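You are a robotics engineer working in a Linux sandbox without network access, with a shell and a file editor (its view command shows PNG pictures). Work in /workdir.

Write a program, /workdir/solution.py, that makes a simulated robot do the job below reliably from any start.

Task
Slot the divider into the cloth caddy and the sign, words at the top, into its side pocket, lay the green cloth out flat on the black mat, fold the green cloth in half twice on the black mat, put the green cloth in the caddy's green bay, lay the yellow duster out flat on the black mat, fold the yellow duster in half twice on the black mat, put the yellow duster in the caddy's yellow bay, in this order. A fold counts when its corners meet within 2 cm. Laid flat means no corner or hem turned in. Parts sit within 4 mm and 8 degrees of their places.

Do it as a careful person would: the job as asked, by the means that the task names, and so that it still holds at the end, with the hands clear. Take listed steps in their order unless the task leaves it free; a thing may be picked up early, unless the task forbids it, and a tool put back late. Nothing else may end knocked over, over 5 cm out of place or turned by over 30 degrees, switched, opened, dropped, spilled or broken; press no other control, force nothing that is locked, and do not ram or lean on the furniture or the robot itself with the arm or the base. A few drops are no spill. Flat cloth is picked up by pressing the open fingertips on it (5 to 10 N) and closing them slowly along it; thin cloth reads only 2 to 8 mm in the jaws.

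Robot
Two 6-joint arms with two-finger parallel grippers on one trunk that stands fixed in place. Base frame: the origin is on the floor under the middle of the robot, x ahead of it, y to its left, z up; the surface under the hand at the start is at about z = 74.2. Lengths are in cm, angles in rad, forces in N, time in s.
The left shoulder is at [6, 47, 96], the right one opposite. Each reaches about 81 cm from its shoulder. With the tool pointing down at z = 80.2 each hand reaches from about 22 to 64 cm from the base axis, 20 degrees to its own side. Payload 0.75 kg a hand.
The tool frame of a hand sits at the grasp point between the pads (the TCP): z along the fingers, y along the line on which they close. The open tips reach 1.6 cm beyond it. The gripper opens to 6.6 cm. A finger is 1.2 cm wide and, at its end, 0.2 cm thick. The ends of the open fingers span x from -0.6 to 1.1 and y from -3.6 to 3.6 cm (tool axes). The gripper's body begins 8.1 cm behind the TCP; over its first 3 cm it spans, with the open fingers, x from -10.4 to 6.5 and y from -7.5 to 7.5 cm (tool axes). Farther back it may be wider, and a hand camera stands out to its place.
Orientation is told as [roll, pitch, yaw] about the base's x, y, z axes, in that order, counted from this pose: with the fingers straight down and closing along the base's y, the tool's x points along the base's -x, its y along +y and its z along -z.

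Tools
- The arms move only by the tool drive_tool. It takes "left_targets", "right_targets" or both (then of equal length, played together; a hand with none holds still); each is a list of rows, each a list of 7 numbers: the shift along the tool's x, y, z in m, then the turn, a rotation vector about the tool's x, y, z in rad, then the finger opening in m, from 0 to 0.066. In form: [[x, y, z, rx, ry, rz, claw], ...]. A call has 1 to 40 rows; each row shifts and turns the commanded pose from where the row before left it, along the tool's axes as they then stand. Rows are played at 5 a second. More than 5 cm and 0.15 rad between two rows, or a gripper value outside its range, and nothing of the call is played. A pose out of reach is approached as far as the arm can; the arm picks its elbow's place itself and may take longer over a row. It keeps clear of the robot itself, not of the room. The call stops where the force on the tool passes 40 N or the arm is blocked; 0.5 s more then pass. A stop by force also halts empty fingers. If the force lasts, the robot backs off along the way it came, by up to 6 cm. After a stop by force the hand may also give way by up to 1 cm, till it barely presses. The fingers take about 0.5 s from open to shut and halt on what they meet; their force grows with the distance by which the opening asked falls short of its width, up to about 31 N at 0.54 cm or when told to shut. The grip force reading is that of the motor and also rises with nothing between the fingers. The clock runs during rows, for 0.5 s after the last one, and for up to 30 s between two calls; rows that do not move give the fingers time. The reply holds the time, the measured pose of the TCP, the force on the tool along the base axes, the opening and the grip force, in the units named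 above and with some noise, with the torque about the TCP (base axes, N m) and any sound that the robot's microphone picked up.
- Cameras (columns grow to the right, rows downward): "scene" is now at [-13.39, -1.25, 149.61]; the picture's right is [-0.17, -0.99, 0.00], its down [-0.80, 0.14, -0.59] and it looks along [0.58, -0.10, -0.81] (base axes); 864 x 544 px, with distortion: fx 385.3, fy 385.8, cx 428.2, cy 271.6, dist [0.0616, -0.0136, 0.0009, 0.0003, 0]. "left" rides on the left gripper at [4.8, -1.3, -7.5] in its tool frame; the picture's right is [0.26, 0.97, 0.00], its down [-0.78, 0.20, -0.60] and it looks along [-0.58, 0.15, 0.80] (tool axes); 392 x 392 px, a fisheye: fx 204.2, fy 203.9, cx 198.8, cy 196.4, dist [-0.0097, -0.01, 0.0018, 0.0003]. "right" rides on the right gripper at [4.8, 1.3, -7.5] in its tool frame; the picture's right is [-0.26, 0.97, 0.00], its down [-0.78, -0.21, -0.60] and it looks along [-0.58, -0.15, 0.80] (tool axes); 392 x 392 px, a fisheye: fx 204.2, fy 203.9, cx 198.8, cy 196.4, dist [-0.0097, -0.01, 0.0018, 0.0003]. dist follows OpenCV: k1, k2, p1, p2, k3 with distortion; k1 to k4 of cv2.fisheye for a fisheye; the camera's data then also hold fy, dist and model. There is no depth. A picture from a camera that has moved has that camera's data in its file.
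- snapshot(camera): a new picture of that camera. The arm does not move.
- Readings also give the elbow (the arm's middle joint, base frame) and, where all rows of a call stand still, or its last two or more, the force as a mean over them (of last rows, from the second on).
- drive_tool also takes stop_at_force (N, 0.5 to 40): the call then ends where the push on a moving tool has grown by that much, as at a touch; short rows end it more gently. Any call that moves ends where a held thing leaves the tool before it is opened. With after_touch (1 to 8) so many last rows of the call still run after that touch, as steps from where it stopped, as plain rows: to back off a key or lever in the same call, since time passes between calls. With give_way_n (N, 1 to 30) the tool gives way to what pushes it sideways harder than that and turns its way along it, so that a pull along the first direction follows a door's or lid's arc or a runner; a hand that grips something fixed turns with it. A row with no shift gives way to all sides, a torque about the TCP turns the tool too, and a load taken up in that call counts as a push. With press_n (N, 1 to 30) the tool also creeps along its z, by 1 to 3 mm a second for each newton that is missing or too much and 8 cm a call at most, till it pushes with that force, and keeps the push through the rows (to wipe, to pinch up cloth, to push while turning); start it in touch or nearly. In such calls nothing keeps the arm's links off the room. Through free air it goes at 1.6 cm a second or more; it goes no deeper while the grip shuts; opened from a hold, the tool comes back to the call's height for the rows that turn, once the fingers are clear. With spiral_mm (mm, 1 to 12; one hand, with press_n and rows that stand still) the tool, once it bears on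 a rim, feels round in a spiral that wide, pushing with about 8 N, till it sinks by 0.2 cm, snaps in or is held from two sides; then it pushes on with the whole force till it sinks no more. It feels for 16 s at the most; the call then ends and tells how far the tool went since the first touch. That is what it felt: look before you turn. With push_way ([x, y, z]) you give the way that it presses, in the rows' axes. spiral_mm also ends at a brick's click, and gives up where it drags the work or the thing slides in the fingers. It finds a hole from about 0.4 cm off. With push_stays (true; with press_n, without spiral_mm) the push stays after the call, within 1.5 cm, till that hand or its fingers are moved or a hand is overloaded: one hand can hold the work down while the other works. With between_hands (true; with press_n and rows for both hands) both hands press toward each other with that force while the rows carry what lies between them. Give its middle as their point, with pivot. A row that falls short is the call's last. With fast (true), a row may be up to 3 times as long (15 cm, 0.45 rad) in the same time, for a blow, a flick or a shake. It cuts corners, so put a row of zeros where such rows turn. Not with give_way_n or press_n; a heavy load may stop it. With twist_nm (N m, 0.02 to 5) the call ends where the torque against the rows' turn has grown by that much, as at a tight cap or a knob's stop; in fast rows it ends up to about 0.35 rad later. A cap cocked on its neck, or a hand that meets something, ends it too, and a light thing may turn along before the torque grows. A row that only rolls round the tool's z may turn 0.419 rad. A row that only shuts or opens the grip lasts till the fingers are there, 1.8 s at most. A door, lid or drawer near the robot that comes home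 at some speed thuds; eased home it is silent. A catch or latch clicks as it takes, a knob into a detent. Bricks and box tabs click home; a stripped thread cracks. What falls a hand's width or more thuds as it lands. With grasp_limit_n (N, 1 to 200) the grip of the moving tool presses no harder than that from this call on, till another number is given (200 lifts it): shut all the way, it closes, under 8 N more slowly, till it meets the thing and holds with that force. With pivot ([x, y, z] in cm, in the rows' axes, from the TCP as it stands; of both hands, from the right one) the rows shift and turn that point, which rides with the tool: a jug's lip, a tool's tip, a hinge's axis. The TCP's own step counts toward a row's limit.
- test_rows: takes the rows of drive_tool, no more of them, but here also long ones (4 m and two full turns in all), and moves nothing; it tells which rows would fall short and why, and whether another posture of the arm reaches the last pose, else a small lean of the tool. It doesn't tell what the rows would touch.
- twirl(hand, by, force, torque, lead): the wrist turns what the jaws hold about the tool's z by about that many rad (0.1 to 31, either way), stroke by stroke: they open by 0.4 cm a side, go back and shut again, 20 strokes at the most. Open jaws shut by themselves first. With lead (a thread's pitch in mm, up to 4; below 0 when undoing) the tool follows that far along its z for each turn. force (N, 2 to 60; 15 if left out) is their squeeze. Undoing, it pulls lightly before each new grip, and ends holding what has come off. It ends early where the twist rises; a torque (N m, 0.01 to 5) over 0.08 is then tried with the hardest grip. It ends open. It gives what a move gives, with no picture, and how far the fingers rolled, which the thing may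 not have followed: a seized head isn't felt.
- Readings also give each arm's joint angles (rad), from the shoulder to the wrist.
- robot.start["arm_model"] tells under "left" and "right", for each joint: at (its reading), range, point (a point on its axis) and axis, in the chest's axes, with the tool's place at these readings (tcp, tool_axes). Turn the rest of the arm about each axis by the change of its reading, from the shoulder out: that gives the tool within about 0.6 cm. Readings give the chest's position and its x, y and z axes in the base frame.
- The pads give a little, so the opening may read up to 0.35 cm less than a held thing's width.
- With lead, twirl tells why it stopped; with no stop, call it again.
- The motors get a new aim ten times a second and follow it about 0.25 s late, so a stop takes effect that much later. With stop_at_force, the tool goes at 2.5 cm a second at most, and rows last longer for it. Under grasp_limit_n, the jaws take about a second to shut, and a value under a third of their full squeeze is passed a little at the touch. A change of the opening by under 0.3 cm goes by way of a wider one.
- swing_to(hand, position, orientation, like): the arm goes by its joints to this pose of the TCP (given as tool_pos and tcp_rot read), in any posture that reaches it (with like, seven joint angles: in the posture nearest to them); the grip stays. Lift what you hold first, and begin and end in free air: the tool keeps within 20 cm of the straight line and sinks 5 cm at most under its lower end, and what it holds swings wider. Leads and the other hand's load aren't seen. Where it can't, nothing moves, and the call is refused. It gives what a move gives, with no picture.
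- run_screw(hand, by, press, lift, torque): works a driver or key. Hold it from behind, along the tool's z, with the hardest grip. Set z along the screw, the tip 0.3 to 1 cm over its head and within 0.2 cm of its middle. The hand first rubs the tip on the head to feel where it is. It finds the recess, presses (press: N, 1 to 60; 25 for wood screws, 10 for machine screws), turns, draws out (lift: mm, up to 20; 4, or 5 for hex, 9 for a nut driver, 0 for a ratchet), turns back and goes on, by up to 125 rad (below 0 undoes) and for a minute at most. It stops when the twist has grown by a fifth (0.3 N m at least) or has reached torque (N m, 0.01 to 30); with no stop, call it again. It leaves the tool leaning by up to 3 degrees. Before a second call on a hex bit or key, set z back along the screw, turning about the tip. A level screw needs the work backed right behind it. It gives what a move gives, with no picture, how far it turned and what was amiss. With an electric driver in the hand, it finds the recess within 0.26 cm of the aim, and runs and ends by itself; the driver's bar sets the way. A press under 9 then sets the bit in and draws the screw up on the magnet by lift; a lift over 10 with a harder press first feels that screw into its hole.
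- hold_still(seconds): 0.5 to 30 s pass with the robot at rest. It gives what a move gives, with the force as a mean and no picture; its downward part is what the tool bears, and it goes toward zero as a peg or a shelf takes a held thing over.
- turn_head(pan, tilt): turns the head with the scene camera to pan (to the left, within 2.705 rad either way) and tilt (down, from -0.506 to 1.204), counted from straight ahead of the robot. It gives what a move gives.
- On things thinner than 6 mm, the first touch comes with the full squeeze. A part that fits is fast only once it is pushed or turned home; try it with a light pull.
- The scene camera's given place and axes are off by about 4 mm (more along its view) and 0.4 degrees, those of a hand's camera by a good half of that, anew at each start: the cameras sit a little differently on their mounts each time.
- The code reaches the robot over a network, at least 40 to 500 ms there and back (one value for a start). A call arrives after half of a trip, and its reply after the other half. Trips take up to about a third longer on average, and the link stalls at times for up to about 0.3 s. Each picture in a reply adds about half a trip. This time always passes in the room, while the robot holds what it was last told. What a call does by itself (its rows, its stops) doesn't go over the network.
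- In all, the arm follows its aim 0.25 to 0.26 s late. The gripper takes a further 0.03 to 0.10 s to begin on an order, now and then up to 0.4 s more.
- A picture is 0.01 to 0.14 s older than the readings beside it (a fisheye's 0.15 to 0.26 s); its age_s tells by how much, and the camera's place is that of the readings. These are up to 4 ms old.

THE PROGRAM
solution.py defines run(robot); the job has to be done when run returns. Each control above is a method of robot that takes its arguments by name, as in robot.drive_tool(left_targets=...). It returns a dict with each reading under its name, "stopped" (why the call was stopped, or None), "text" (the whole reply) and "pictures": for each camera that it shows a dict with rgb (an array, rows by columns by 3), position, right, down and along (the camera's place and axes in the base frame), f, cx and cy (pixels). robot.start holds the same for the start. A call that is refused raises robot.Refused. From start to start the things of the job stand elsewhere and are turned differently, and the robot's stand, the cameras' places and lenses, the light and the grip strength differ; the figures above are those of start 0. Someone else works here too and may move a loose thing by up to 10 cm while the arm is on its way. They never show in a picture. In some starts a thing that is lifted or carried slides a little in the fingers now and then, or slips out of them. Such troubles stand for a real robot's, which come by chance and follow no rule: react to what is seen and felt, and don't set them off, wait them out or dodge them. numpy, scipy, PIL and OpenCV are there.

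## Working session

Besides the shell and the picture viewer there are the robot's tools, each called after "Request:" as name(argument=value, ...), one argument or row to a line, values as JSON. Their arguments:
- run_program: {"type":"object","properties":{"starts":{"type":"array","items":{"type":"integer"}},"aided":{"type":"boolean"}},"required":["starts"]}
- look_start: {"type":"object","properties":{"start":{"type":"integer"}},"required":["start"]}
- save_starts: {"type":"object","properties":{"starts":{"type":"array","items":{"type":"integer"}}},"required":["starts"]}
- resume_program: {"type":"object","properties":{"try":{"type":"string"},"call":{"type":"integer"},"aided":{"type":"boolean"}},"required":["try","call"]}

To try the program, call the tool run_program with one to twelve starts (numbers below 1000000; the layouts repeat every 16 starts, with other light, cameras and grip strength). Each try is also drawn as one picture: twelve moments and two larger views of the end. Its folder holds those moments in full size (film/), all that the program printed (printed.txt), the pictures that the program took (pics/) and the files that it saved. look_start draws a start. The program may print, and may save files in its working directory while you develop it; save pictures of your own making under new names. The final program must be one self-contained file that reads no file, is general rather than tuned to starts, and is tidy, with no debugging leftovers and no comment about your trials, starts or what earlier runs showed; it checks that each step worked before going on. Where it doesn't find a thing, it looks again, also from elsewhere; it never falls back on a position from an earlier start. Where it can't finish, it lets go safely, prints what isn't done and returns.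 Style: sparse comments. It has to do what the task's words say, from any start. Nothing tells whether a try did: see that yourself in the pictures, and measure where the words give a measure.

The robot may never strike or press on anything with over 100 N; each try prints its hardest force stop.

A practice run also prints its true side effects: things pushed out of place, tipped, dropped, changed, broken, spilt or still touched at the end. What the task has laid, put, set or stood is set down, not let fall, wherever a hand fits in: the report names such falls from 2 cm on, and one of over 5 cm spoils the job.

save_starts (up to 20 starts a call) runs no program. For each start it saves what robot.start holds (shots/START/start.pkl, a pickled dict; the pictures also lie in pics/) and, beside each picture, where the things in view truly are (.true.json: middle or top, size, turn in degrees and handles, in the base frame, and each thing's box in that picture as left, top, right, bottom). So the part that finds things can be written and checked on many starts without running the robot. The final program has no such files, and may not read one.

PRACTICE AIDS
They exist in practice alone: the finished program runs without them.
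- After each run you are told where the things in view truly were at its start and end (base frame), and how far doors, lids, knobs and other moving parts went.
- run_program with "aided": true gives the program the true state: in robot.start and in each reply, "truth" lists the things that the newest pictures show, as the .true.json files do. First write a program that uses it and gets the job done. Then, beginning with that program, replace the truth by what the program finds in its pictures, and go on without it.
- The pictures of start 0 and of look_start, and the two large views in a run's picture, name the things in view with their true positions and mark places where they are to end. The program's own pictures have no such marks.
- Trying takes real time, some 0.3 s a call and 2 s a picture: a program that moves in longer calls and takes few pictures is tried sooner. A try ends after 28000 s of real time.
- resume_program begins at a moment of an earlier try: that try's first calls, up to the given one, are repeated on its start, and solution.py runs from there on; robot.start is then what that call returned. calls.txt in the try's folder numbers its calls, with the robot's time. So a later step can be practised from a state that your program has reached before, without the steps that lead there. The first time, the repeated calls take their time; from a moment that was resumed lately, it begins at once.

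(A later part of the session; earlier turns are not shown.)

```bash
cd /workdir && cat src/i_fold.py dev/p_s.py dev/dbg.py
```

```text
class Folder:
    """Folds by pinching along the middle: the halves hang together and are drawn down onto the mat."""

    def __init__(self, spreader):
        self.spreader, self.hands, self.world, self.rig = spreader, spreader.hands, spreader.world, spreader.rig
        self.colour, self.side, self.thickness = spreader.colour, spreader.side, spreader.thickness
        self.spine = heading(0.0)

    def box(self, outline):
        """The outline's four corners, anticlockwise, beginning with the two that end the last fold's spine."""
        points = cv2.boxPoints(cv2.minAreaRect(outline.points.astype(np.float32)))
        points = sorted(points, key=lambda p: wrap(angle_of(p - outline.centre) - angle_of(self.spine) - np.pi / 2))
        corners = [outline.corner_near(p, 2.0) for p in points]
        return np.array([p if c is None else c.xy for p, c in zip(points, corners)])

    def release(self, arms, opening=2.4):
        """Opens the hands without moving the finger under the spine, and draws them back along the fingers."""
        paths = {}
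        for arm in arms:
            here = arm.goal
            opened = here.shifted(here.axes[:, 1] * np.sign(here.axes[2, 1]) * opening / 2, opening)
            paths[arm] = [opened, opened.shifted(-3 * here.axes[:, 2]), opened.shifted(-4 * here.axes[:, 2] + 3 * UP, opening + 1.5)]
        self.hands.held.clear()
        self.hands.insist(paths, 8, grip_speed=4)

    def middle_pinches(self, corners, inset=2.2):
        near_right, far_right, far_left, near_left = corners
        # the half that ends on top comes out a little longer
        share = 0.5 - 1.5 * self.thickness / self.side
        left, right = near_left + share * (far_left - near_left), near_right + share * (far_right - near_right)
        along = unit(left - right)
        return self.hands.together(*(self.hands.ridge_pinches(arm, at(end - arm.side * inset * along, SURFACE), -arm.side * along, 16)
                                     for arm, end in zip(self.rig.arms, (left, right))))

    def fold_once(self, outline, pinches):
        hands, spreader, length = self.hands, self.spreader, self.side / 2 - 1.5
        span = norm(pinches[0].pose.tip - pinches[1].pose.tip) - 0.3
        hands.take(pinches, outline, self.colour, exact=True)
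        DBG_note(self, 'nip1')
        facings = hands.hang(np.array([spreader.near + 6, spreader.middle, SURFACE + length + 3]), span)
        way = hands.over_edge(length, spreader.near + length + 0.8, 1.3)
        mat = self.world.mat.pos[1]
        middle = np.clip(4.5 * np.sign(mat), mat - 3, mat + 3)
        pairs = [hands.pair(np.array([x, middle, z]), span, facings, cant=0.45 * cant) for x, z, cant in way]
        hands.both(pairs[:1], 12, rest=3)
        hands.both(pairs[1:], 10, rest=1)
        DBG_note(self, 'laid1')
        self.release(self.rig.arms)
        self.spine = heading(0.0)

    def lift(self, arm, height):
        here = arm.goal
        return [arm.reaching(at(here.tip, SURFACE + z), here.facing, 0.1, grip=0.0) for z in (6, height)]

    def cross_pinches(self, outline):
        """Two ridges across the halved cloth, so close together that the near hand leans over the far one's camera."""
        hands, corners = self.hands, self.box(outline)
        hem, along = corners[2:].mean(0), unit(left_of(corners[3] - corners[2]))
        along *= np.sign(along[0])
        depth, found = np.median(outline.between_rims(hem, along), 0), []
        for arm in self.rig.arms:
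            line = hem - arm.side * (X.bias or 2.6 * self.thickness) * left_of(along)
            near, far = (at(line + x * along, SURFACE + self.thickness) for x in (depth[0] + X.inset, depth[1] - 2.3))
            near = hands.ridge_pinches(arm, near, along, 16, X.opening, (0.45, 0.55, 0.63), [0])
            far = hands.ridge_pinches(self.rig.other(arm), far, along, 16, X.opening, (0.07, 0.0, -0.08, -0.16, -0.24), [0])
            found += [pair for pair in [hands.together(near, far, 2.7)] if pair]
        if not found:
            raise Mishap("the cloth is out of reach")
        return min(found, key=lambda pair: pair[0].cost)

    def fold_again(self, outline):
        hands, length = self.hands, self.side / 2 - 1.5
        near, far = pinches = self.cross_pinches(outline)
        hands.hover({near.arm: near.pose.shifted(at(-2.9 * near.along, HOVER)), far.arm: far.pose.raised(HOVER)})
        hands.take(pinches, outline, self.colour, X.force, True)
        if min(p.arm.width for p in pinches) < 0.13 + 1.55 * self.thickness:
            P('M   THIN', [p.arm.width for p in pinches])
        DBG_note(self, 'nip2'); P('M   lifted', [p.arm.width for p in pinches])
        start = level((near.pose.tip + far.pose.tip) / 2, near.pose.tip[2], angle_of(near.along))
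        holds, yaw = {p.arm: start.inverse() @ p.pose for p in pinches}, -near.arm.side * np.pi / 2

        def carried(frames):
            return {arm: [(frame @ hold).opened(0.0) for frame in frames] for arm, hold in holds.items()}

        way = hands.over_edge(length, self.spreader.near + length + 1.0, 1.3 + 2 * self.thickness)
        for cant, y in product((0.45, 0.35, 0.25, 0.15, 0.0), (-4, -2, 0, 2, 4)):
            frames = [Pose([x, y, z], turn([0, share * (cant if x > 35 else 0.45), 0]) @ turn(UP * yaw)) for x, z, share in way]
            if all(arm.reaches(*path[-2:], slack=0.3) and hands.room(arm, path[-1]) > 1 for arm, path in carried(frames).items()):
                break
        P('   bar', cant, y)
        lifted = start.raised(length + 3 - self.thickness)
        turning = [level(start.pos + share ** 2 * (frames[0].pos - start.pos), lifted.pos[2], start.yaw + share * (yaw - start.yaw))
                   for share in (0.2, 0.4, 0.6, 0.8)]
        hands.carry(carried([lifted, *turning, frames[0]]), 12, rest=3)
        DBG_note(self, 'hang2'); P('M   hung', [p.arm.width for p in pinches])
        hands.carry(carried(frames[1:]), 10, rest=1)
        DBG_note(self, 'laid2')
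        self.release(self.rig.arms)
        self.spine = heading(0.0)

    def take_spine(self, outline, arm):
        """One fingertip comes down on the spine while the other slides in under it."""
        hands, corners = self.hands, self.box(outline)
        middle, along = corners[:2].mean(0), unit(corners[1] - corners[0])
        inward, bite, opening = left_of(along), X.bite, X.bite + 1.6
        for cant in (0.38, 0.28, 0.18):
            tip = at(middle + inward * (bite - opening / 2 * np.cos(cant)), SURFACE + opening / 2 * np.sin(cant) + 0.1)
            options = [option for yaw in (angle_of(along), angle_of(-along))
                       for option in islice(hands.fitting(arm, tip, yaw, opening, cant_towards(inward, yaw, cant)), 1)]
            if options:
                break
        else:
            raise Mishap("the cloth is out of reach")
        pinch = Pinch(arm, min(options, key=lambda o: o[0])[1], middle, 12)
        hands.reach_for([pinch], outline, self.colour, False)
        DBG_shot(self, arm, 're1')
        start = pinch.pose.raised(-0.4)
        closed = start.shifted(at(inward * np.cos(cant), -np.sin(cant)) * opening / 2, 0.0)
        stopped = self.rig.move({arm: closed}, 4, grip_speed=2.5, rest=2)
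        DBG_shot(self, arm, 're2')
        hands.grasped([pinch], stopped)
        return np.sign(inward @ left_of(heading(pinch.pose.facing)))

    def stow(self, outline):
        """Draws the cloth by its spine over the caddy's rim into the bay."""
        hands, arm, length = self.hands, self.rig.right, self.side / 2 - 1
        side = self.take_spine(outline, arm)
        bay = self.world.bay(self.colour)
        facing, height = bay.yaw + (side < 0) * np.pi, 1.3 + 2 * self.thickness
        path = [arm.reaching(bay @ [0, y, z], facing, 0.1, side * cant, 0.0) for y, z, cant in (
            (13.5, length + 2.5, 0.2), (12, length + 1, 0.3), (5, 0.75 * length, 0.3), (-2.5, 5, 0.3), (-6.1, height + 0.5, 0.25), (-6.1, height, 0.25))]
        hands.carry({arm: self.lift(arm, length + 3) + path[:1]}, 12, rest=3)
        DBG_note(self, 'hang3')
        P('   room', [round(hands.room(arm, p), 1) for p in path])
        hands.carry({arm: path[1:]}, 8, rest=1)
        DBG_note(self, 'laid3')
        self.release([arm])

    def neat(self, outline, folds):
        """Whether the outline is that of the cloth so often folded, with its corners together."""
        short, long = sorted(cv2.minAreaRect(outline.points.astype(np.float32))[1])
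        half = self.side / 2
        P('   neat', folds, round(short, 2), round(long, 2), round(outline.area / short / long, 3))
        if folds == 1:
            return half - 1 < short < half + X.f1 and abs(long - self.side) < 1.5 and outline.area > 0.88 * short * long
        return half - 1 < short and long < half + X.f2 and outline.area > 0.85 * short * long

    def from_above(self, xy, z):
        """The cloth around xy as the right hand sees it, or None."""
        hands, arm = self.hands, self.rig.right
        facing = arm.bearing(xy)
        hands.hover({arm: arm.reaching(at(xy - 9 * heading(facing), SURFACE + 18), facing, -0.3, grip=OPEN)})
        view, plan = self.world.close_up(arm, learn=False), Plan(xy - 19, xy + 19, 0.25)
        found = blobs(morph(hands.seen(view, self.colour, plan, z) > 0.45, cv2.MORPH_CLOSE, 1), 700)
        outline = Outline(plan, ndi.binary_fill_holes(found[0]), z) if found else None
        DBG_above(self, view, plan, z, outline)
        return outline

    def stowed(self):
        bay = self.world.bay(self.colour)
        outline = self.from_above(bay.pos[:2], bay.pos[2] + 3 * self.thickness)
        measure(self, 'stow', outline)
        return outline is not None and self.neat(outline, 2) and np.abs(bay.inverse() @ at(outline.points, 0.0))[:, :2].max() < BAY_SIZE / 2 + 0.6

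    def work(self):
        """Lays the cloth out, folds it twice and stows it; each step is checked, and a poor one is made again."""
        hands, spreader, folds, retries = self.hands, self.spreader, 0, 0
        for _ in range(X.looks):
            try:
                outline = hands.look(self.colour, 0.15 + folds * self.thickness)
                if folds:
                    measure(self, 'f%d' % folds, outline)
                if folds == 2 and not self.neat(outline, 2):
                    folds, retries = 1, retries + 1
                if folds and (retries > 2 or not self.neat(outline, folds) or not self.world.on_mat(outline, 0.5)):
                    P('M   AGAIN')
                    folds = retries = 0
                if folds == 0:
                    corners = spreader.work_on(outline)
                    pinches = corners is not None and self.middle_pinches(corners)
                    if pinches:
                        folds, spreader.smoothed = 1, 0
                        self.fold_once(outline, pinches)
                    elif corners is not None:
                        spreader.open_further(outline)
                elif folds == 1:
                    folds = 2
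                    self.fold_again(outline)
                else:
                    retries += 1
                    measure(self, 'f2h', self.from_above(outline.centre, SURFACE + 3 * self.thickness))
                    self.stow(outline)
                    if self.stowed():
                        return
                    folds = 0
            except Mishap as mishap:
                P('M   mishap', ROBOT[0].n, str(mishap)[:60])
                hands.recover() if folds else spreader.carry_on()
        raise Trouble("it is not folded and in its bay")
X.b=3.2; X.g=4.5; X.c0=0.12; X.force=14; X.inset=1.5; X.c1=0.08; X.f1=8; X.anchor=0; X.over=1.0; X.xf=31.5; X.vis=0
def zs(f,tag):
    f.world.overview(); f.world.last=None; c=my_corners(f.world,f.colour)
    P('M  ',tag,ROBOT[0].n,'w',[a.width for a in f.rig.arms],np.round(c-[0,0,74.2],1).tolist(),'tips',[np.round(a.pose.tip-[0,0,74.2],1).tolist() for a in f.rig.arms]); return c
def shot(f,arm,tag):
    v=f.world.view(arm.name); c=v.project(arm.read.tip).astype(int); save(tag,cv2.resize(v.rgb[c[1]-90:c[1]+70,c[0]-80:c[0]+80][::-1,::-1],(320,320),interpolation=cv2.INTER_CUBIC))
def end_pinches(self,outline):
    hands,corners=self.hands,self.box(outline); found=[]
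    for arm,(a,b) in zip(self.rig.arms,(corners[[3,0]],corners[[2,1]])):
        along=unit(left_of(corners[3]-corners[2])); along*=np.sign(along[0]); outward=-arm.side*left_of(along)
        line=a-outward*(X.b-X.g/2); depth=np.median(outline.between_rims(a-5*outward,along),0)
        opts=[]
        for hand,x,leans in ((arm,X.inset,(0.45,0.55,0.63)),(self.rig.other(arm),depth[1]-2.3,(0.07,0.0,-0.08,-0.16,-0.24))):
            tip=at(line+x*along,SURFACE+self.thickness*(1+(X.b>X.g)))
            opts.append([Pinch(hand,pose,tip[:2],16,along,cost) for cost,pose in hands.fitting(hand,tip,angle_of(along),X.g,arm.side*X.c0,leans)])
        pair=hands.together(*opts,2.7)
        P('M   options',[len(o) for o in opts],bool(pair),line)
        if pair: found.append((pair,a,outward))
    return found[0]
def fold_s(self,outline):
    hands,rig=self.hands,self.rig; t=self.thickness; length=self.side-X.b
    pinches,corner,outward=end_pinches(self,outline); near,far=pinches; arms=[p.arm for p in pinches]
    hands.hover({near.arm: near.pose.shifted(at(-2.9 * near.along, HOVER)), far.arm: far.pose.raised(HOVER)})
    c0=zs(self,'start'); held=np.argsort([norm(q[:2]-corner) for q in c0])
    hands.reach_for(pinches,outline,self.colour,True); shot(self,near.arm,'touch')
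    inner=near.arm.pose.tip[:2]-outward*X.g/2; rel=c0[held[:2],:2].mean(0)-inner; P('M   true bite',rel@outward,'inset',-rel@near.along)
    way={a:at(outward,0.0)*X.anchor/2 for a in arms}
    hands.grasped(pinches,hands.rub(arms,np.r_[np.linspace(X.g,0,int(2*X.g)+2),0,0],X.force,way)); shot(self,near.arm,'nip'); zs(self,'nip')
    start = level((near.pose.tip + far.pose.tip) / 2, near.pose.tip[2], angle_of(near.along))
    holds = {p.arm: start.inverse() @ tips_at(p.pose.tip,turn(at(near.along,0.0)*-near.arm.side*X.c0)@p.pose.axes) for p in pinches}
    yaw=-near.arm.side*np.pi/2
    def carried(frames): return {arm:[(frame@hold).opened(0.0) for frame in frames] for arm,hold in holds.items()}
    def frame(x,y,z,cant,dyaw=0.0): return Pose([x,y,SURFACE+z],turn(UP*dyaw)@turn([0,cant,0])@turn(UP*yaw))
    edge=self.world.edge; far_x=X.xf+0.8*length
    for cant,y in product((0.2,0.1,0.0,-0.15,-0.3),(-3,-1,1,3)):
        y=y*near.arm.side
        fr=[frame(edge-3.5,y,length+3,0.2),frame(edge-3.5,y,0.5*length,0.4),frame(edge+5,y,9,0.45),frame(far_x-8,y,10,0.3),frame(far_x,y,10,cant)]
        if all(a.reaches(*p[-2:],slack=0.3) for a,p in carried(fr).items()): break
    P('M   bar',cant,y,[[round(a.slack(q),1) for q in p] for a,p in carried(fr).items()])
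    lifted=[start.shifted(at(-outward*d,z)) for d,z in ((1,8),(2,0.7*length),(2,length+2))]
    turning=[level(lifted[-1].pos+share**2*(fr[0].pos-lifted[-1].pos),lifted[-1].pos[2],start.yaw+share*(yaw-start.yaw)) for share in (0.2,0.4,0.6,0.8)]
    hands.carry(carried([*lifted,*turning,fr[0]]),14,rest=3); DBG_note(self,'hang2'); zs(self,'hang')
    hands.carry(carried(fr[1:]),12,rest=1)
    hands.carry(carried([frame(X.xf+15,y,11,0.0)]),10,rest=1); DBG_note(self,'half'); c=zs(self,'half')
    target=c[held[2:],:2].mean(0)
    dyaw=0.0; span=norm(near.pose.tip-far.pose.tip)
    end=target+[rel@outward+0.1,near.arm.side*(rel@near.along-span/2)]
    z=4*t
    fr=[frame(end[0]+dx,end[1],zz,cant) for dx,zz,cant in ((7,9,-0.15),(3,5.5,-0.3),(0.5,z+2,-0.2),(0,z+1.0,X.c1))]
    hands.carry(carried(fr),10,rest=1); rig.settle(*arms,within=0.12,rounds=3,weights=(1,1,0.4)); shot(self,near.arm,'over'); zs(self,'over')
    hands.carry(carried([frame(end[0],end[1],z-0.4,X.c1)]),4); hands.held.clear()
    gs=np.r_[0,0,np.linspace(0,X.b+X.over,9),X.b+X.over]
    if X.f1: hands.rub(arms,np.minimum(gs,OPEN),X.f1,{a:np.array([-0.5,0,0.5*X.c1]) for a in arms})
    else: rig.move({a:a.goal.shifted(np.array([-0.5,0,0.5*X.c1])*gs[-1],gs[-1]) for a in arms},10,grip_speed=4)
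    shot(self,near.arm,'open'); zs(self,'open')
    hands.insist({a:a.goal.raised(5.0) for a in arms},8); shot(self,near.arm,'up'); zs(self,'up')
    self.spine=heading(0.0)
@guarded
def run(robot):
    variant(); f=restore(); TOP[0]=f; h=f.hands; colour=f.colour
    o=h.look(colour,0.15+f.thickness); measure(f,'f1',o)
    fold_s(f,o)
    o=h.look(colour,0.15+2*f.thickness); measure(f,'f2',o); f.from_above(o.centre-[3,0],SURFACE+3*f.thickness)


import pickle, time, os, json
np.set_printoptions(precision=2, suppress=True, linewidth=170, legacy='1.25')
def P(*a):
    with open('log.txt','a') as f: print(*a, file=f)
class _Counting:
    def __init__(self,robot): self._r=robot; self.n=0; self.truth={}; self.start=robot.start; self.Refused=robot.Refused; self.time=robot.start.get('time',0)
    def __getattr__(self,name):
        f=getattr(self._r,name)
        def g(**k):
            self.n+=1
            r=f(**k)
            self.time=r.get('time',self.time)
            for t in r.get('truth') or []: self.truth[t['name']]=t
            return r
        return g
ROBOT=[None]; VERBOSE=False
def guarded(fn):
    def run(robot):
        import traceback
        ROBOT[0]=_Counting(robot)
        try: fn(ROBOT[0])
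        except Exception: P(traceback.format_exc()); print('CRASH')
    return run
class _Pk(pickle.Pickler):
    def persistent_id(self,o):
        if isinstance(o,type) and globals().get(o.__name__) is o: return 'C'+o.__name__
        if o is ROBOT[0]: return 'R'
class _Un(pickle.Unpickler):
    def persistent_load(self,p): return ROBOT[0] if p=='R' else globals()[p[1:]]
def checkpoint(w,tag=''):
    n=ROBOT[0].n
    w.rig.reply={k:v for k,v in w.rig.reply.items() if k!='pictures'}
    with open(f'ck{n}.pkl','wb') as f: _Pk(f).dump((w,n,ROBOT[0].truth))
    if tag: P('CHECKPOINT',n,tag,'t',ROBOT[0].time)
def restore():
    run,n=open('/workdir/dev/resume.txt').read().split()
    w,n,ROBOT[0].truth=_Un(open(f'/workdir/runs/{run}/ck{n}.pkl','rb')).load()
    ROBOT[0].n=n
    return w
def T(name):
    t=ROBOT[0].truth.get({GREEN:'green cloth',YELLOW:'yellow duster'}.get(name,name))
    return t
def corners(name):
    t=T(name); return None if t is None else np.array(t['own_corners'])
_cu=World.close_up
def close_up(self,arm,*a,**k):
    v=_cu(self,arm,*a,**k); VERBOSE and P('   close_up',ROBOT[0].n,arm.name,v.fitted,v.surprise[:3],np.degrees(v.surprise[3:])); return v
World.close_up=close_up
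_k=[0]
def save(name,im):
    _k[0]+=1; cv2.imwrite(f'd{ROBOT[0].n:03d}_{_k[0]:02d}_{name}.png',np.ascontiguousarray(im[:,:,::-1]))
def dots(im,px,c=(255,0,255),r=1):
    for q in np.reshape(px,(-1,2)):
        if abs(q).max()<5000: cv2.circle(im,(int(round(q[0])),int(round(q[1]))),r,c,-1)
    return im
_play=Rig.play
def play(self,paths,*a,**k):
    r=_play(self,paths,*a,**k)
    x=[l for l in self.reply['text'].split('\n') if not l.startswith(('left_','right_','chest','head','time','stops so')) and 'joints allow' not in l and "row's line" not in l]
    if x: P('   !',ROBOT[0].n,self.reply['time'],x)
    return r
Rig.play=play
if 'Fitter' in globals():
    _ih=Fitter.in_hand
    def in_hand(self,arm,plate,held):
        h,v=_ih(self,arm,plate,held)
        if h is not None:
            P('   in_hand',h.pos,held.twist_to(h)*[1,1,1,57,57,57],arm.width)
            pose=v.tool@h; save('held',dots(v.rgb.copy(),v.project(pose@plate.edges(pose,v.pos).points)))
        else: P('   LOST',arm.width)
        return h,v
    Fitter.in_hand=in_hand
WALL=time.time()
_ov=World.overview
def overview(self):
    self.last=_ov(self); return self.last
World.overview=overview
def my_corners(w,c):
    t=T(c); m=T('black mat')
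    if t is None or m is None: return None
    return np.array(t['own_corners'])+at(w.mat.pos[:2]-np.array(m['top'])[:2],0.0)
def DBG_look(h,colour,o,tag='look'):
    w=h.world; v=w.last; t=T(colour)
    P('LOOK',ROBOT[0].n,'t',ROBOT[0].time,'wall',round(time.time()-WALL),'held',[a.name for a in h.held],'area',o and round(o.area/28**2,2),t and (t['lies_open'],t['own_corners']))
    if o is None: return
    P('    ',[(tuple(np.round(q.xy,1).tolist()),round(np.degrees(q.angle)),round(q.quality,2)) for q in o.corners])
    sub=Plan(o.centre-23,o.centre+23,46/320); im=sample(v.rgb,v.project(at(sub.xy,SURFACE))).copy()
    for q in o.corners: cv2.circle(im,tuple(int(x) for x in sub.cell(q.xy)[::-1]),int(3+6*q.quality),(255,0,0),1)
    c=my_corners(w,colour)
    if c is not None: dots(im,sub.cell(c)[:,::-1],r=2)
    save(tag,im[::-1,::-1]); keep(v,c,colour,tag)
    w.last=None; checkpoint(TOP[0])
TOP=[None]
def keep(v,c,colour,tag):
    with open(f'h{ROBOT[0].n:03d}_{tag}.pkl','wb') as f: pickle.dump(({k:x for k,x in v.__dict__.items() if k!='tool'},c,colour),f)
def DBG_aim(view,point,o,shift):
    im=view.rgb.copy(); dots(im,view.project(at(o.points[::2]+shift,o.z)),r=0)
    dots(im,view.project(at(point+shift,SURFACE)),(255,0,0),3)
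    save('aim',im[:320,36:356])
def DBG_shot(f,arm,tag):
    v=f.world.view(arm.name); save(tag,v.rgb[:320,36:356][::-1,::-1]); keep(v,my_corners(f.world,f.colour),f.colour,tag+arm.name)
def record(f,tag,**k):
    c=my_corners(f.world,f.colour)
    d=dict(tag=tag,n=ROBOT[0].n,t=ROBOT[0].time,colour='gy'[f.colour==YELLOW],c=None if c is None else np.round(c,2).tolist(),tips=[np.round(a.pose.tip,2).tolist() for a in f.rig.arms],w=[a.width for a in f.rig.arms],**k)
    with open('rec.jsonl','a') as g: print(json.dumps(d),file=g)
def DBG_note(f,tag):
    w=f.world; v=w.overview(); c=my_corners(w,f.colour); w.last=None
    im=v.rgb.copy()
    if c is not None: dots(im,v.project(c))
    save(tag,im[130:450,290:610]); record(f,tag)
def DBG_hand(sp,arm,tag):
    v=sp.world.close_up(arm,learn=False); keep(v,my_corners(sp.world,sp.colour),sp.colour,tag+arm.name)
    save(tag,v.rgb[:320,36:356][::-1,::-1])
START=int(re.findall(r'start(\d+)',os.getcwd()+'start0')[0])
class X: force=24; opening=6.4; inset=1.3; bite=3.2; twice=0; slack=0.4; bias=0.0; limit=0; rows=0; iron=11; short=1.0; smooth=1; accept=2.2; f1=2.2; f2=3.0; looks=14
Pose.push=0.0
def variant():
    q=open('/workdir/dev/queue.txt').read().split('\n'); open('/workdir/dev/queue.txt','w').write('\n'.join(q[1:]))
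    open('/workdir/dev/resume.txt','w').write(' '.join(q[0].split()[:2]))
    for kv in q[0].split()[2:]: k,v=kv.split('='); setattr(X,k,eval(v))
    P('M VARIANT',q[0])
def measure(f,tag,o=None):
    c=my_corners(f.world,f.colour); t=T(f.colour)
    if c is None: return
    box=None if o is None else np.round(sorted(cv2.minAreaRect(o.points.astype(np.float32))[1]),1)
    if tag[:4]=='flat': r='open %.2f sides %s z %s'%(t['lies_open'],np.round([norm(c[k]-c[k-1]) for k in range(4)],1),np.round(c[:,2]-74.2,1))
    elif tag=='f1':
        pairs=min((((0,1),(2,3)),((0,3),(1,2))),key=lambda p:sum(norm(c[a]-c[b]) for a,b in p))
        pairs=sorted([sorted([c[a],c[b]],key=lambda q:q[2]) for a,b in pairs],key=lambda p:-p[0][1])
        r='WORST %.1f '%max(norm(a-b) for a,b in pairs)+' '.join(str(np.round(b-a,1)) for a,b in pairs)
    else:
        d=c[np.argsort(c[:,2])]
        r='XY %.1f 3d %.1f '%(max(norm((a-b)[:2]) for a in c for b in c),max(norm(a-b) for a in c for b in c))+' '.join(str(np.round(q-d[0],1)) for q in d[1:])
    ref=f.world.mat.pos if tag!='stow' else f.world.bay(f.colour).pos
    P('M','gy'[f.colour==YELLOW],tag,ROBOT[0].n,'t%d'%ROBOT[0].time,r,'box',box,'at',np.round((c.mean(0)-ref)[:2],1))
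    record(f,tag,box=None if box is None else box.tolist(),spine=f.spine.tolist())
def DBG_above(f,v,plan,z,o):
    c=my_corners(f.world,f.colour); keep(v,c,f.colour,'above')
    sub=Plan(plan.low+6,plan.low+32,26/320); im=sample(v.rgb,v.project(at(sub.xy,z))).copy()
    if o is not None: dots(im,sub.cell(o.points[::2])[:,::-1],(255,0,0),0)
    if c is not None: dots(im,sub.cell(v.on_plane(v.project(c),z))[:,::-1],r=2)
    save('above',im[::-1,::-1])
def cloth(h,colour):
    f=TOP[0]=Folder(Spreader(h,colour,28.0,0.3 if colour==GREEN else 0.15))
    f.work(); P('M DONE',ROBOT[0].time); h.rig.park(); DBG_note(f,'end'); measure(f,'stow')
```

```bash
cd /workdir && cat src/h_spread.py src/f_outline.py
```

```text
class Spreader:
    """Opens a cloth out: what trails when it is drawn over the mat is always one of its corners or hems."""

    def __init__(self, hands, colour, side, thickness):
        self.hands, self.world, self.rig = hands, hands.world, hands.rig
        self.colour, self.side, self.thickness = colour, side, thickness
        mat = self.world.mat.pos
        self.near = mat[0] - MAT_SIZE[0] / 2 + 2.0
        self.middle = mat[1] + np.clip(-mat[1], -1.5, 1.5)
        self.rng = np.random.default_rng(0)
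        self.doubtful, self.stale, self.smoothed, self.crosswise, self.open_corner = [], 0, 0, False, None

    def square(self, outline):
        """The corners of the spread cloth, anticlockwise from the near right one, and by how much each falls short."""
        box = cv2.boxPoints(cv2.minAreaRect(outline.points.astype(np.float32)))
        box = np.array(sorted(box, key=lambda p: angle_of(p - outline.centre)), float)
        sides = np.linalg.norm(box - np.roll(box, 1, 0), axis=1)
        short = -outline.inside(box)
        P('   square', round(outline.area / self.side ** 2, 3), sides[:2], short, self.world.on_mat(outline))
        spread = outline.area > 0.92 * self.side ** 2 and np.abs(sides - self.side).max() < 1.8 and short.max() < 3
        return (box, short) if spread and self.world.on_mat(outline, 0.5) else (None, None)

    @staticmethod
    def bulge(outline, a, b):
        return np.abs((outline.between(a, b) - a.xy) @ left_of(unit(b.xy - a.xy))).max()

    def hems(self, outline):
        """Pairs of corners that seem to be the ends of one hem, the likeliest first."""
        found = []
        for a, b in product(outline.corners, repeat=2):
            length = norm(a.xy - b.xy) / self.side
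            if 0.72 < length < 1.07 and len(outline.between(a, b)) * outline.plan.step < 1.25 * length * self.side:
                nearness = left_of(unit(b.xy - a.xy))[0]
                score = a.quality + b.quality + 0.2 * abs(nearness) - 3 * max(0.97 - length, 0) - 0.15 * self.bulge(outline, a, b)
                score -= 0.5 * sum(norm(c.xy - xy) < 6 for c in (a, b) for xy in self.doubtful)
                if score > 0.3 and (nearness > -0.5 or not self.hands.held):
                    found.append((score + self.rng.uniform(0, 0.1), a, b))
        return sorted(found, key=lambda f: -f[0])

    def hem_pinches(self, outline):
        hands, rig = self.hands, self.rig
        held, hands.held, pair = hands.held, {}, None
        for score, a, b in self.hems(outline)[:3]:
            P('   hem', round(score, 2), a.xy, b.xy)
            left, right = (a, b) if a.xy[1] > b.xy[1] else (b, a)
            pair = pair or hands.together(hands.edge_pinches(rig.left, outline, left, left is a),
                                          hands.edge_pinches(rig.right, outline, right, right is a))
        hands.held = held
        return pair

    def tip_pinch(self, arm, outline, depth, partner=None):
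        """A pinch at the corner that lies farthest by the measure depth."""
        farthest = max((depth(c.xy) for c in outline.corners), default=0)
        found = []
        for corner in outline.corners:
            # seen from the head, raised folds look like corners on the far side
            hidden = max(-corner.inward @ unit(corner.xy), 0) * (outline.area < 0.4 * self.side ** 2 and partner is None)
            cost = 0.4 * (farthest - depth(corner.xy)) - corner.sharpness + hidden + self.rng.uniform(0, 0.2)
            # held exactly on its diagonal, a cloth hides one free corner under the other
            opposite = partner is not None and norm(corner.xy - partner) > self.side + 6.5
            for ahead in (True, False) if cost < 2 else ():
                options = {"offsets": (5.0, 6.0, 4.0)} if opposite else {}
                for pinch in self.hands.edge_pinches(arm, outline, corner, ahead, **options)[:1]:
                    towards = 0 if partner is None else pinch.along @ unit(partner - pinch.point)
                    found.append((cost + 0.6 * pinch.cost - 0.5 * towards, pinch))
        return min(found, key=lambda f: f[0])[1] if found else None

    def take_one_layer(self, pinches, outline):
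        """Where an edge pinch has caught several layers, a light one farther in takes only the top one."""
        hands, again = self.hands, []
        hands.take(pinches, outline, self.colour)
        for p in pinches:
            pose = p.pose.shifted(-2.2 * p.outer * unit(at(p.pose.axes[:, 1], 0.0)) + at(p.along, 0.0) * 1.5)
            if p.arm.width > 0.18 + 1.3 * self.thickness and p.arm.reaches(pose) and hands.room(p.arm, pose) > 0.8:
                again.append(Pinch(p.arm, pose, p.point, 0.0, p.along))
                again[-1].outer, again[-1].offset, again[-1].bite = p.outer, p.offset + 1.5, 5.7
        if again:
            hands.let_go(*(p.arm for p in again))
            hands.take(again, outline, self.colour, 8.0)

    def any_pinch(self, outline):
        """A pinch somewhere on the cloth, for when no corner can be had."""
        hands, plan = self.hands, outline.plan
        spots = plan.xy[outline.field > min(2.5, 0.6 * outline.field.max())]
        for spot in spots[self.rng.permutation(len(spots))[:25]]:
            for arm, yaw in product(self.rig.arms, (0.0, np.pi / 2)):
                pinches = hands.ridge_pinches(arm, at(spot, SURFACE + 0.9), heading(self.world.caddy.yaw + yaw), 0.0, 5.5)
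                if pinches and spot[0] > self.world.edge + 3:
                    return pinches[0]
        raise Mishap("the cloth is out of reach")

    def trail(self, arm):
        """One hand lets the cloth hang free and draws it out along the table."""
        hands, here, x = self.hands, arm.goal, self.near + 7.5
        top = self.side * 1.41
        if arm is self.rig.left:
            first, way = max(self.world.mat.pos[1] - 12, -12), ((0, top), (14, top - 14), (28, 12), (38, 4), (44, 2))
        else:
            first, way = self.world.mat.pos[1] + 10, ((-6, top), (0, top - 10), (-8, 14), (-16, 4), (-19, 2))
        tips = [np.array([x, first + y, SURFACE + z]) for y, z in way]
        tips = [at(here.tip + share * (tips[0] - here.tip), SURFACE + z) for share, z in ((0.1, 16), (0.5, top - 5))] + tips
        path = [arm.reaching(tips[0], here.facing)]
        path += [arm.reaching(tip, -arm.side * max(abs(arm.bearing(tip)), 0.9), 0.15) for tip in tips[1:]]
        hands.carry({arm: path[:3]}, 20, rest=4)
        hands.carry({arm: path[3:]}, 20)
        self.crosswise = False
        if arm is self.rig.right:
            hands.let_go(arm)

    def spread(self):
        """Both hands let the cloth hang free, pull it taut and draw it onto the mat."""
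        hands, arms = self.hands, self.rig.arms
        span = norm(arms[0].goal.tip - arms[1].goal.tip) - 0.3
        hang = np.array([self.near + 6, self.middle, SURFACE + self.side + 3])
        facings = hands.hang(hang, span)
        while span < 1.41 * self.side - 2:
            span += 2.0
            hands.both([hands.pair(hang, span, facings)], 8, rest=1)
            P('   span', round(span, 1), round(hands.span(), 1))
            if span - hands.span() > 0.8:
                break
        span = hands.span() - 0.6
        is_hem = abs(span + sum(p.offset for p in hands.held.values()) - self.side) < 3
        length = np.interp(span, [self.side - 2, 1.41 * self.side - 5], [self.side - 1.5, 0.75 * self.side])
        # a pinched hem stays turned in unless it leads the way
        leading = np.array([hands.held[arm].outer * arm.goal.axes[0, 1] for arm in arms])
        towards = is_hem and (leading < 0).all()
        if towards:
            end = self.near + 1.5
            way = [(end + x, SURFACE + z, cant) for x, z, cant in (
                (length + 4, length + 2, -1), (length - 1, length - 2, -1), (0.6 * length, 0.58 * length, -1),
                (0.3 * length, 0.22 * length, -0.6), (3, 2.5, 0), (0, 1.2, 0))]
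        else:
            end = self.near + length + 0.8
            way = [(x, z, cant * (x < end - 5)) for x, z, cant in hands.over_edge(length, end, 1.2)]
        middle = self.middle - is_hem * (hands.held[arms[0]].offset - hands.held[arms[1]].offset) / 2
        while middle < self.middle + 8 and hands.room(arms[1], hands.pair(at([end, middle], SURFACE), span, facings)[1].opened(4.5)) < 1.0:
            middle += 0.5
        pairs = [hands.pair(np.array([x, middle, z]), span, facings, cant=0.3 * cant) for x, z, cant in way]
        P('   spread', round(span, 1), 'hem', is_hem, 'leading', leading, 'middle', middle)
        hands.both(pairs[:1], 15, rest=3)
        hands.both(pairs[1:], [20] * (len(pairs) - 2) + [10])
        self.doubtful = [arm.goal.tip[:2] for arm, lead in zip(arms, leading) if (lead < 0) != towards]
        self.crosswise = not is_hem
        if is_hem:
            hands.let_go(*arms)

    def strokes(self, arm, corner, centre):
        """Ways of stroking out over a corner, the best first."""
        for skew in (0.0, 0.3, -0.3, 0.55, -0.55):
            outward = heading(angle_of(corner - centre) + skew)
            start = corner + 1.9 * unit(centre - corner) - 3.0 * outward
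            found = []
            for p in self.hands.ridge_pinches(arm, at(start, SURFACE), left_of(outward), 0.0, 0.6):
                end, p.along = p.pose.shifted(at(2.8 * outward, 0.0), 6.2), outward
                if self.hands.room(arm, end) > 0.5 and arm.reaches(end):
                    found.append(p)
            if found:
                break
        return found

    def smooth(self, outline, corners, short):
        for pair in ((3, 0), (2, 1)):
            options = [self.strokes(arm, corners[k], corners.mean(0)) for arm, k in zip(self.rig.arms, pair) if short[k] > X.short]
            pinches = len(options) > 1 and self.hands.together(*options) or [found[0] for found in options if found][:1]
            P('   smooth', [len(found) for found in options], len(pinches))
            if pinches:
                self.hands.stroke(pinches, outline, self.colour)

    def open_further(self, outline):
        hands, rig, held = self.hands, self.rig, list(self.hands.held)
        share, hint, self.open_corner, self.smoothed = outline.area / self.side ** 2, self.open_corner, None, 0
        self.stale = 0 if share > 0.8 else self.stale
        pinches = self.hem_pinches(outline) if share > 0.48 and len(held) != 1 and self.stale < 2 else None
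        if pinches:
            self.stale += 1
            hands.let_go(*held)
            self.take_one_layer(pinches, outline)
            return self.spread()
        if held:
            keeper = min(held[::-1], key=lambda arm: hands.held[arm].offset > 3.5 or not hands.held[arm].outer)
            hold = keeper.goal.tip[:2]
            hands.let_go(*(arm for arm in held if arm is not keeper))
            pinch = self.tip_pinch(rig.other(keeper), outline, (lambda xy: -xy[0]) if self.crosswise else lambda xy: norm(xy - hold), hold)
            if pinch is None or norm(pinch.point - hold) < 14 or len(hands.missed) > 1:
                return hands.let_go(keeper)
            self.take_one_layer([pinch], outline) if self.crosswise else hands.take([pinch], outline, self.colour)
            return self.spread()
        self.stale = 0
        pinch = len(hands.missed) < 3 and self.tip_pinch(rig.left, outline, lambda xy: 0.0 if hint is None else -norm(xy - hint))
        if pinch and (hint is not None or share > 0.4):
            self.take_one_layer([pinch], outline)
        else:
            pinch = pinch or self.any_pinch(outline)
            hands.take([pinch], outline, self.colour)
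        return self.trail(pinch.arm)

    def carry_on(self):
        """After a mishap: a corner that is still held is kept for the next step."""
        hands = self.hands
        try:
            hands.lift_free()
            if len(hands.held) == 1:
                arm, = hands.held
                if arm.goal.tip[2] > SURFACE + 5:
                    hands.stand_by()
                    self.trail(arm)
                return
        except Mishap:
            pass
        hands.recover()

    def work_on(self, outline):
        """Takes the next step towards a flat cloth; gives its corners once it is."""
        corners, short = (None, None) if self.hands.held else self.square(outline)
        if corners is not None:
            measure(TOP[0], 'flat%d' % self.smoothed, outline); P('M   short', short)
            if short.max() > X.short and self.smoothed < X.smooth:
                self.smoothed += 1
                return self.smooth(outline, corners, short)
            if short.max() < X.accept:
                return corners
        self.open_further(outline)
        return None


class Corner:
    """A convex point of an outline, with the directions of the edges that leave it."""

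    def __init__(self, outline, index):
        self.index = index
        lines, bend = [], 0.0
        for way in (1, -1):
            points = outline.stretch(index + 3 * way, index + 15 * way)
            middle = points.mean(0)
            _, spread, axes = np.linalg.svd(points - middle)
            lines.append((middle, axes[0] * np.sign(axes[0] @ (points[-1] - points[0]))))
            bend += spread[1] / np.sqrt(len(points))
        (a, self.ahead), (b, self.behind) = lines
        self.angle = float(np.arccos(np.clip(self.ahead @ self.behind, -1, 1)))
        self.xy = outline.points[index]
        meet = a + self.ahead * np.linalg.lstsq(np.c_[self.ahead, -self.behind], b - a, rcond=None)[0][0]
        blunt = norm(meet - self.xy)
        if blunt < 0.8:
            self.xy = meet
        self.inward = unit(self.ahead + self.behind)
        self.quality = float(np.exp(-((self.angle - np.pi / 2) / 0.4) ** 2 - (blunt / 0.9) ** 2 - (bend / 0.25) ** 2))
        self.sharpness = float(np.clip((2.2 - outline.wedge(index)) / 0.8, 0, 1))


class Outline:
    """A cloth seen from above; its points run anticlockwise, a grid step apart."""

    def __init__(self, plan, mask, z):
        self.plan, self.mask, self.z = plan, mask, z
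        self.area = mask.sum() * plan.step ** 2
        self.centre = plan.xy[mask].mean(0)
        self.field = plan.distance(~mask) - plan.distance(mask)
        rim = max(cv2.findContours(mask.astype(np.uint8), cv2.RETR_EXTERNAL, cv2.CHAIN_APPROX_NONE)[0], key=len)
        points = ndi.gaussian_filter1d(plan.low + rim[:, 0, ::-1] * plan.step, 1.0, axis=0, mode="wrap")
        if cv2.contourArea(points.astype(np.float32), True) < 0:
            points = points[::-1]
        points = np.vstack([points, points[:1]])
        way = np.r_[0, np.cumsum(np.linalg.norm(np.diff(points, axis=0), axis=1))]
        self.points = np.stack([np.interp(np.arange(0, way[-1], plan.step), way, p) for p in points.T], 1)
        into, onward = self.points - np.roll(self.points, 8, 0), np.roll(self.points, -8, 0) - self.points
        turning = wrap(np.arctan2(onward[:, 1], onward[:, 0]) - np.arctan2(into[:, 1], into[:, 0]))
        peaks = (turning == ndi.maximum_filter1d(turning, 15, mode="wrap")) & (turning > 0.45)
        self.corners = [Corner(self, int(k)) for k in np.flatnonzero(peaks)]

    def stretch(self, first, last):
        way = 1 if last >= first else -1
        return self.points[np.arange(first, last + way, way) % len(self.points)]

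    def wedge(self, index):
        a, tip, b = self.points[(index + np.array([-8, 0, 8])) % len(self.points)]
        return float(np.arccos(np.clip(unit(a - tip) @ unit(b - tip), -1, 1)))

    def corner_near(self, xy, within=3.0):
        near = [c for c in self.corners if norm(c.xy - xy) < within]
        return min(near, key=lambda c: norm(c.xy - xy) - 2 * c.sharpness, default=None)

    def between(self, a, b):
        return self.stretch(a.index, a.index + (b.index - a.index) % len(self.points))

    def inside(self, xy):
        """Distance from the rim, negative outside."""
        return self.plan.value(self.field, xy, -9.0)

    def between_rims(self, xy, way):
        """How far along way from xy the cloth begins and ends, on a few lines side by side."""
        steps = np.arange(-30, 30, 0.1)
        lines = (self.inside(xy + aside * left_of(way) + np.outer(steps, way)).ravel() > 0 for aside in np.arange(-3, 3.1, 1.0))
        return np.array([steps[line][[0, -1]] for line in lines if line.any()])

    def rim(self, xy, inward):
        """Where a line coming inward past xy first meets the cloth."""
        line = xy + np.outer(np.arange(-3.5, 4, 0.1), inward)
        depth = self.inside(line)
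        enters = np.flatnonzero((depth[:-1] <= 0) & (depth[1:] > 0))
        return line[enters[0]] + 0.05 * inward if len(enters) else None


def cloth_share(view, colour):
    """For each pixel, how much of it the cloth covers; NaN where the fingers hide the view."""
    rgb = view.rgb.astype(np.float32) * (TABLE_COLOUR / view.balance).astype(np.float32)
    rough = view.classes == colour
    core, rest = morph(rough, cv2.MORPH_ERODE, 1), ~morph(rough, cv2.MORPH_DILATE, 1) & (view.classes > 0)

    def nearby(where):
        weight = cv2.GaussianBlur(where.astype(np.float32), (0, 0), 1.5)[..., None]
        return cv2.GaussianBlur(rgb * where[..., None], (0, 0), 1.5) / np.maximum(weight, 1e-4), weight[..., 0] > 0.01

    (cloth, has_cloth), (ground, has_ground) = nearby(core), nearby(rest)
    share = ((rgb - ground) * (cloth - ground)).sum(-1) / np.maximum(((cloth - ground) ** 2).sum(-1), 1)
    share = np.where(has_cloth & has_ground & ~core & ~rest, np.clip(share, 0, 1), rough)
    return np.where(view.classes > 0, share, np.nan).astype(np.float32)
```

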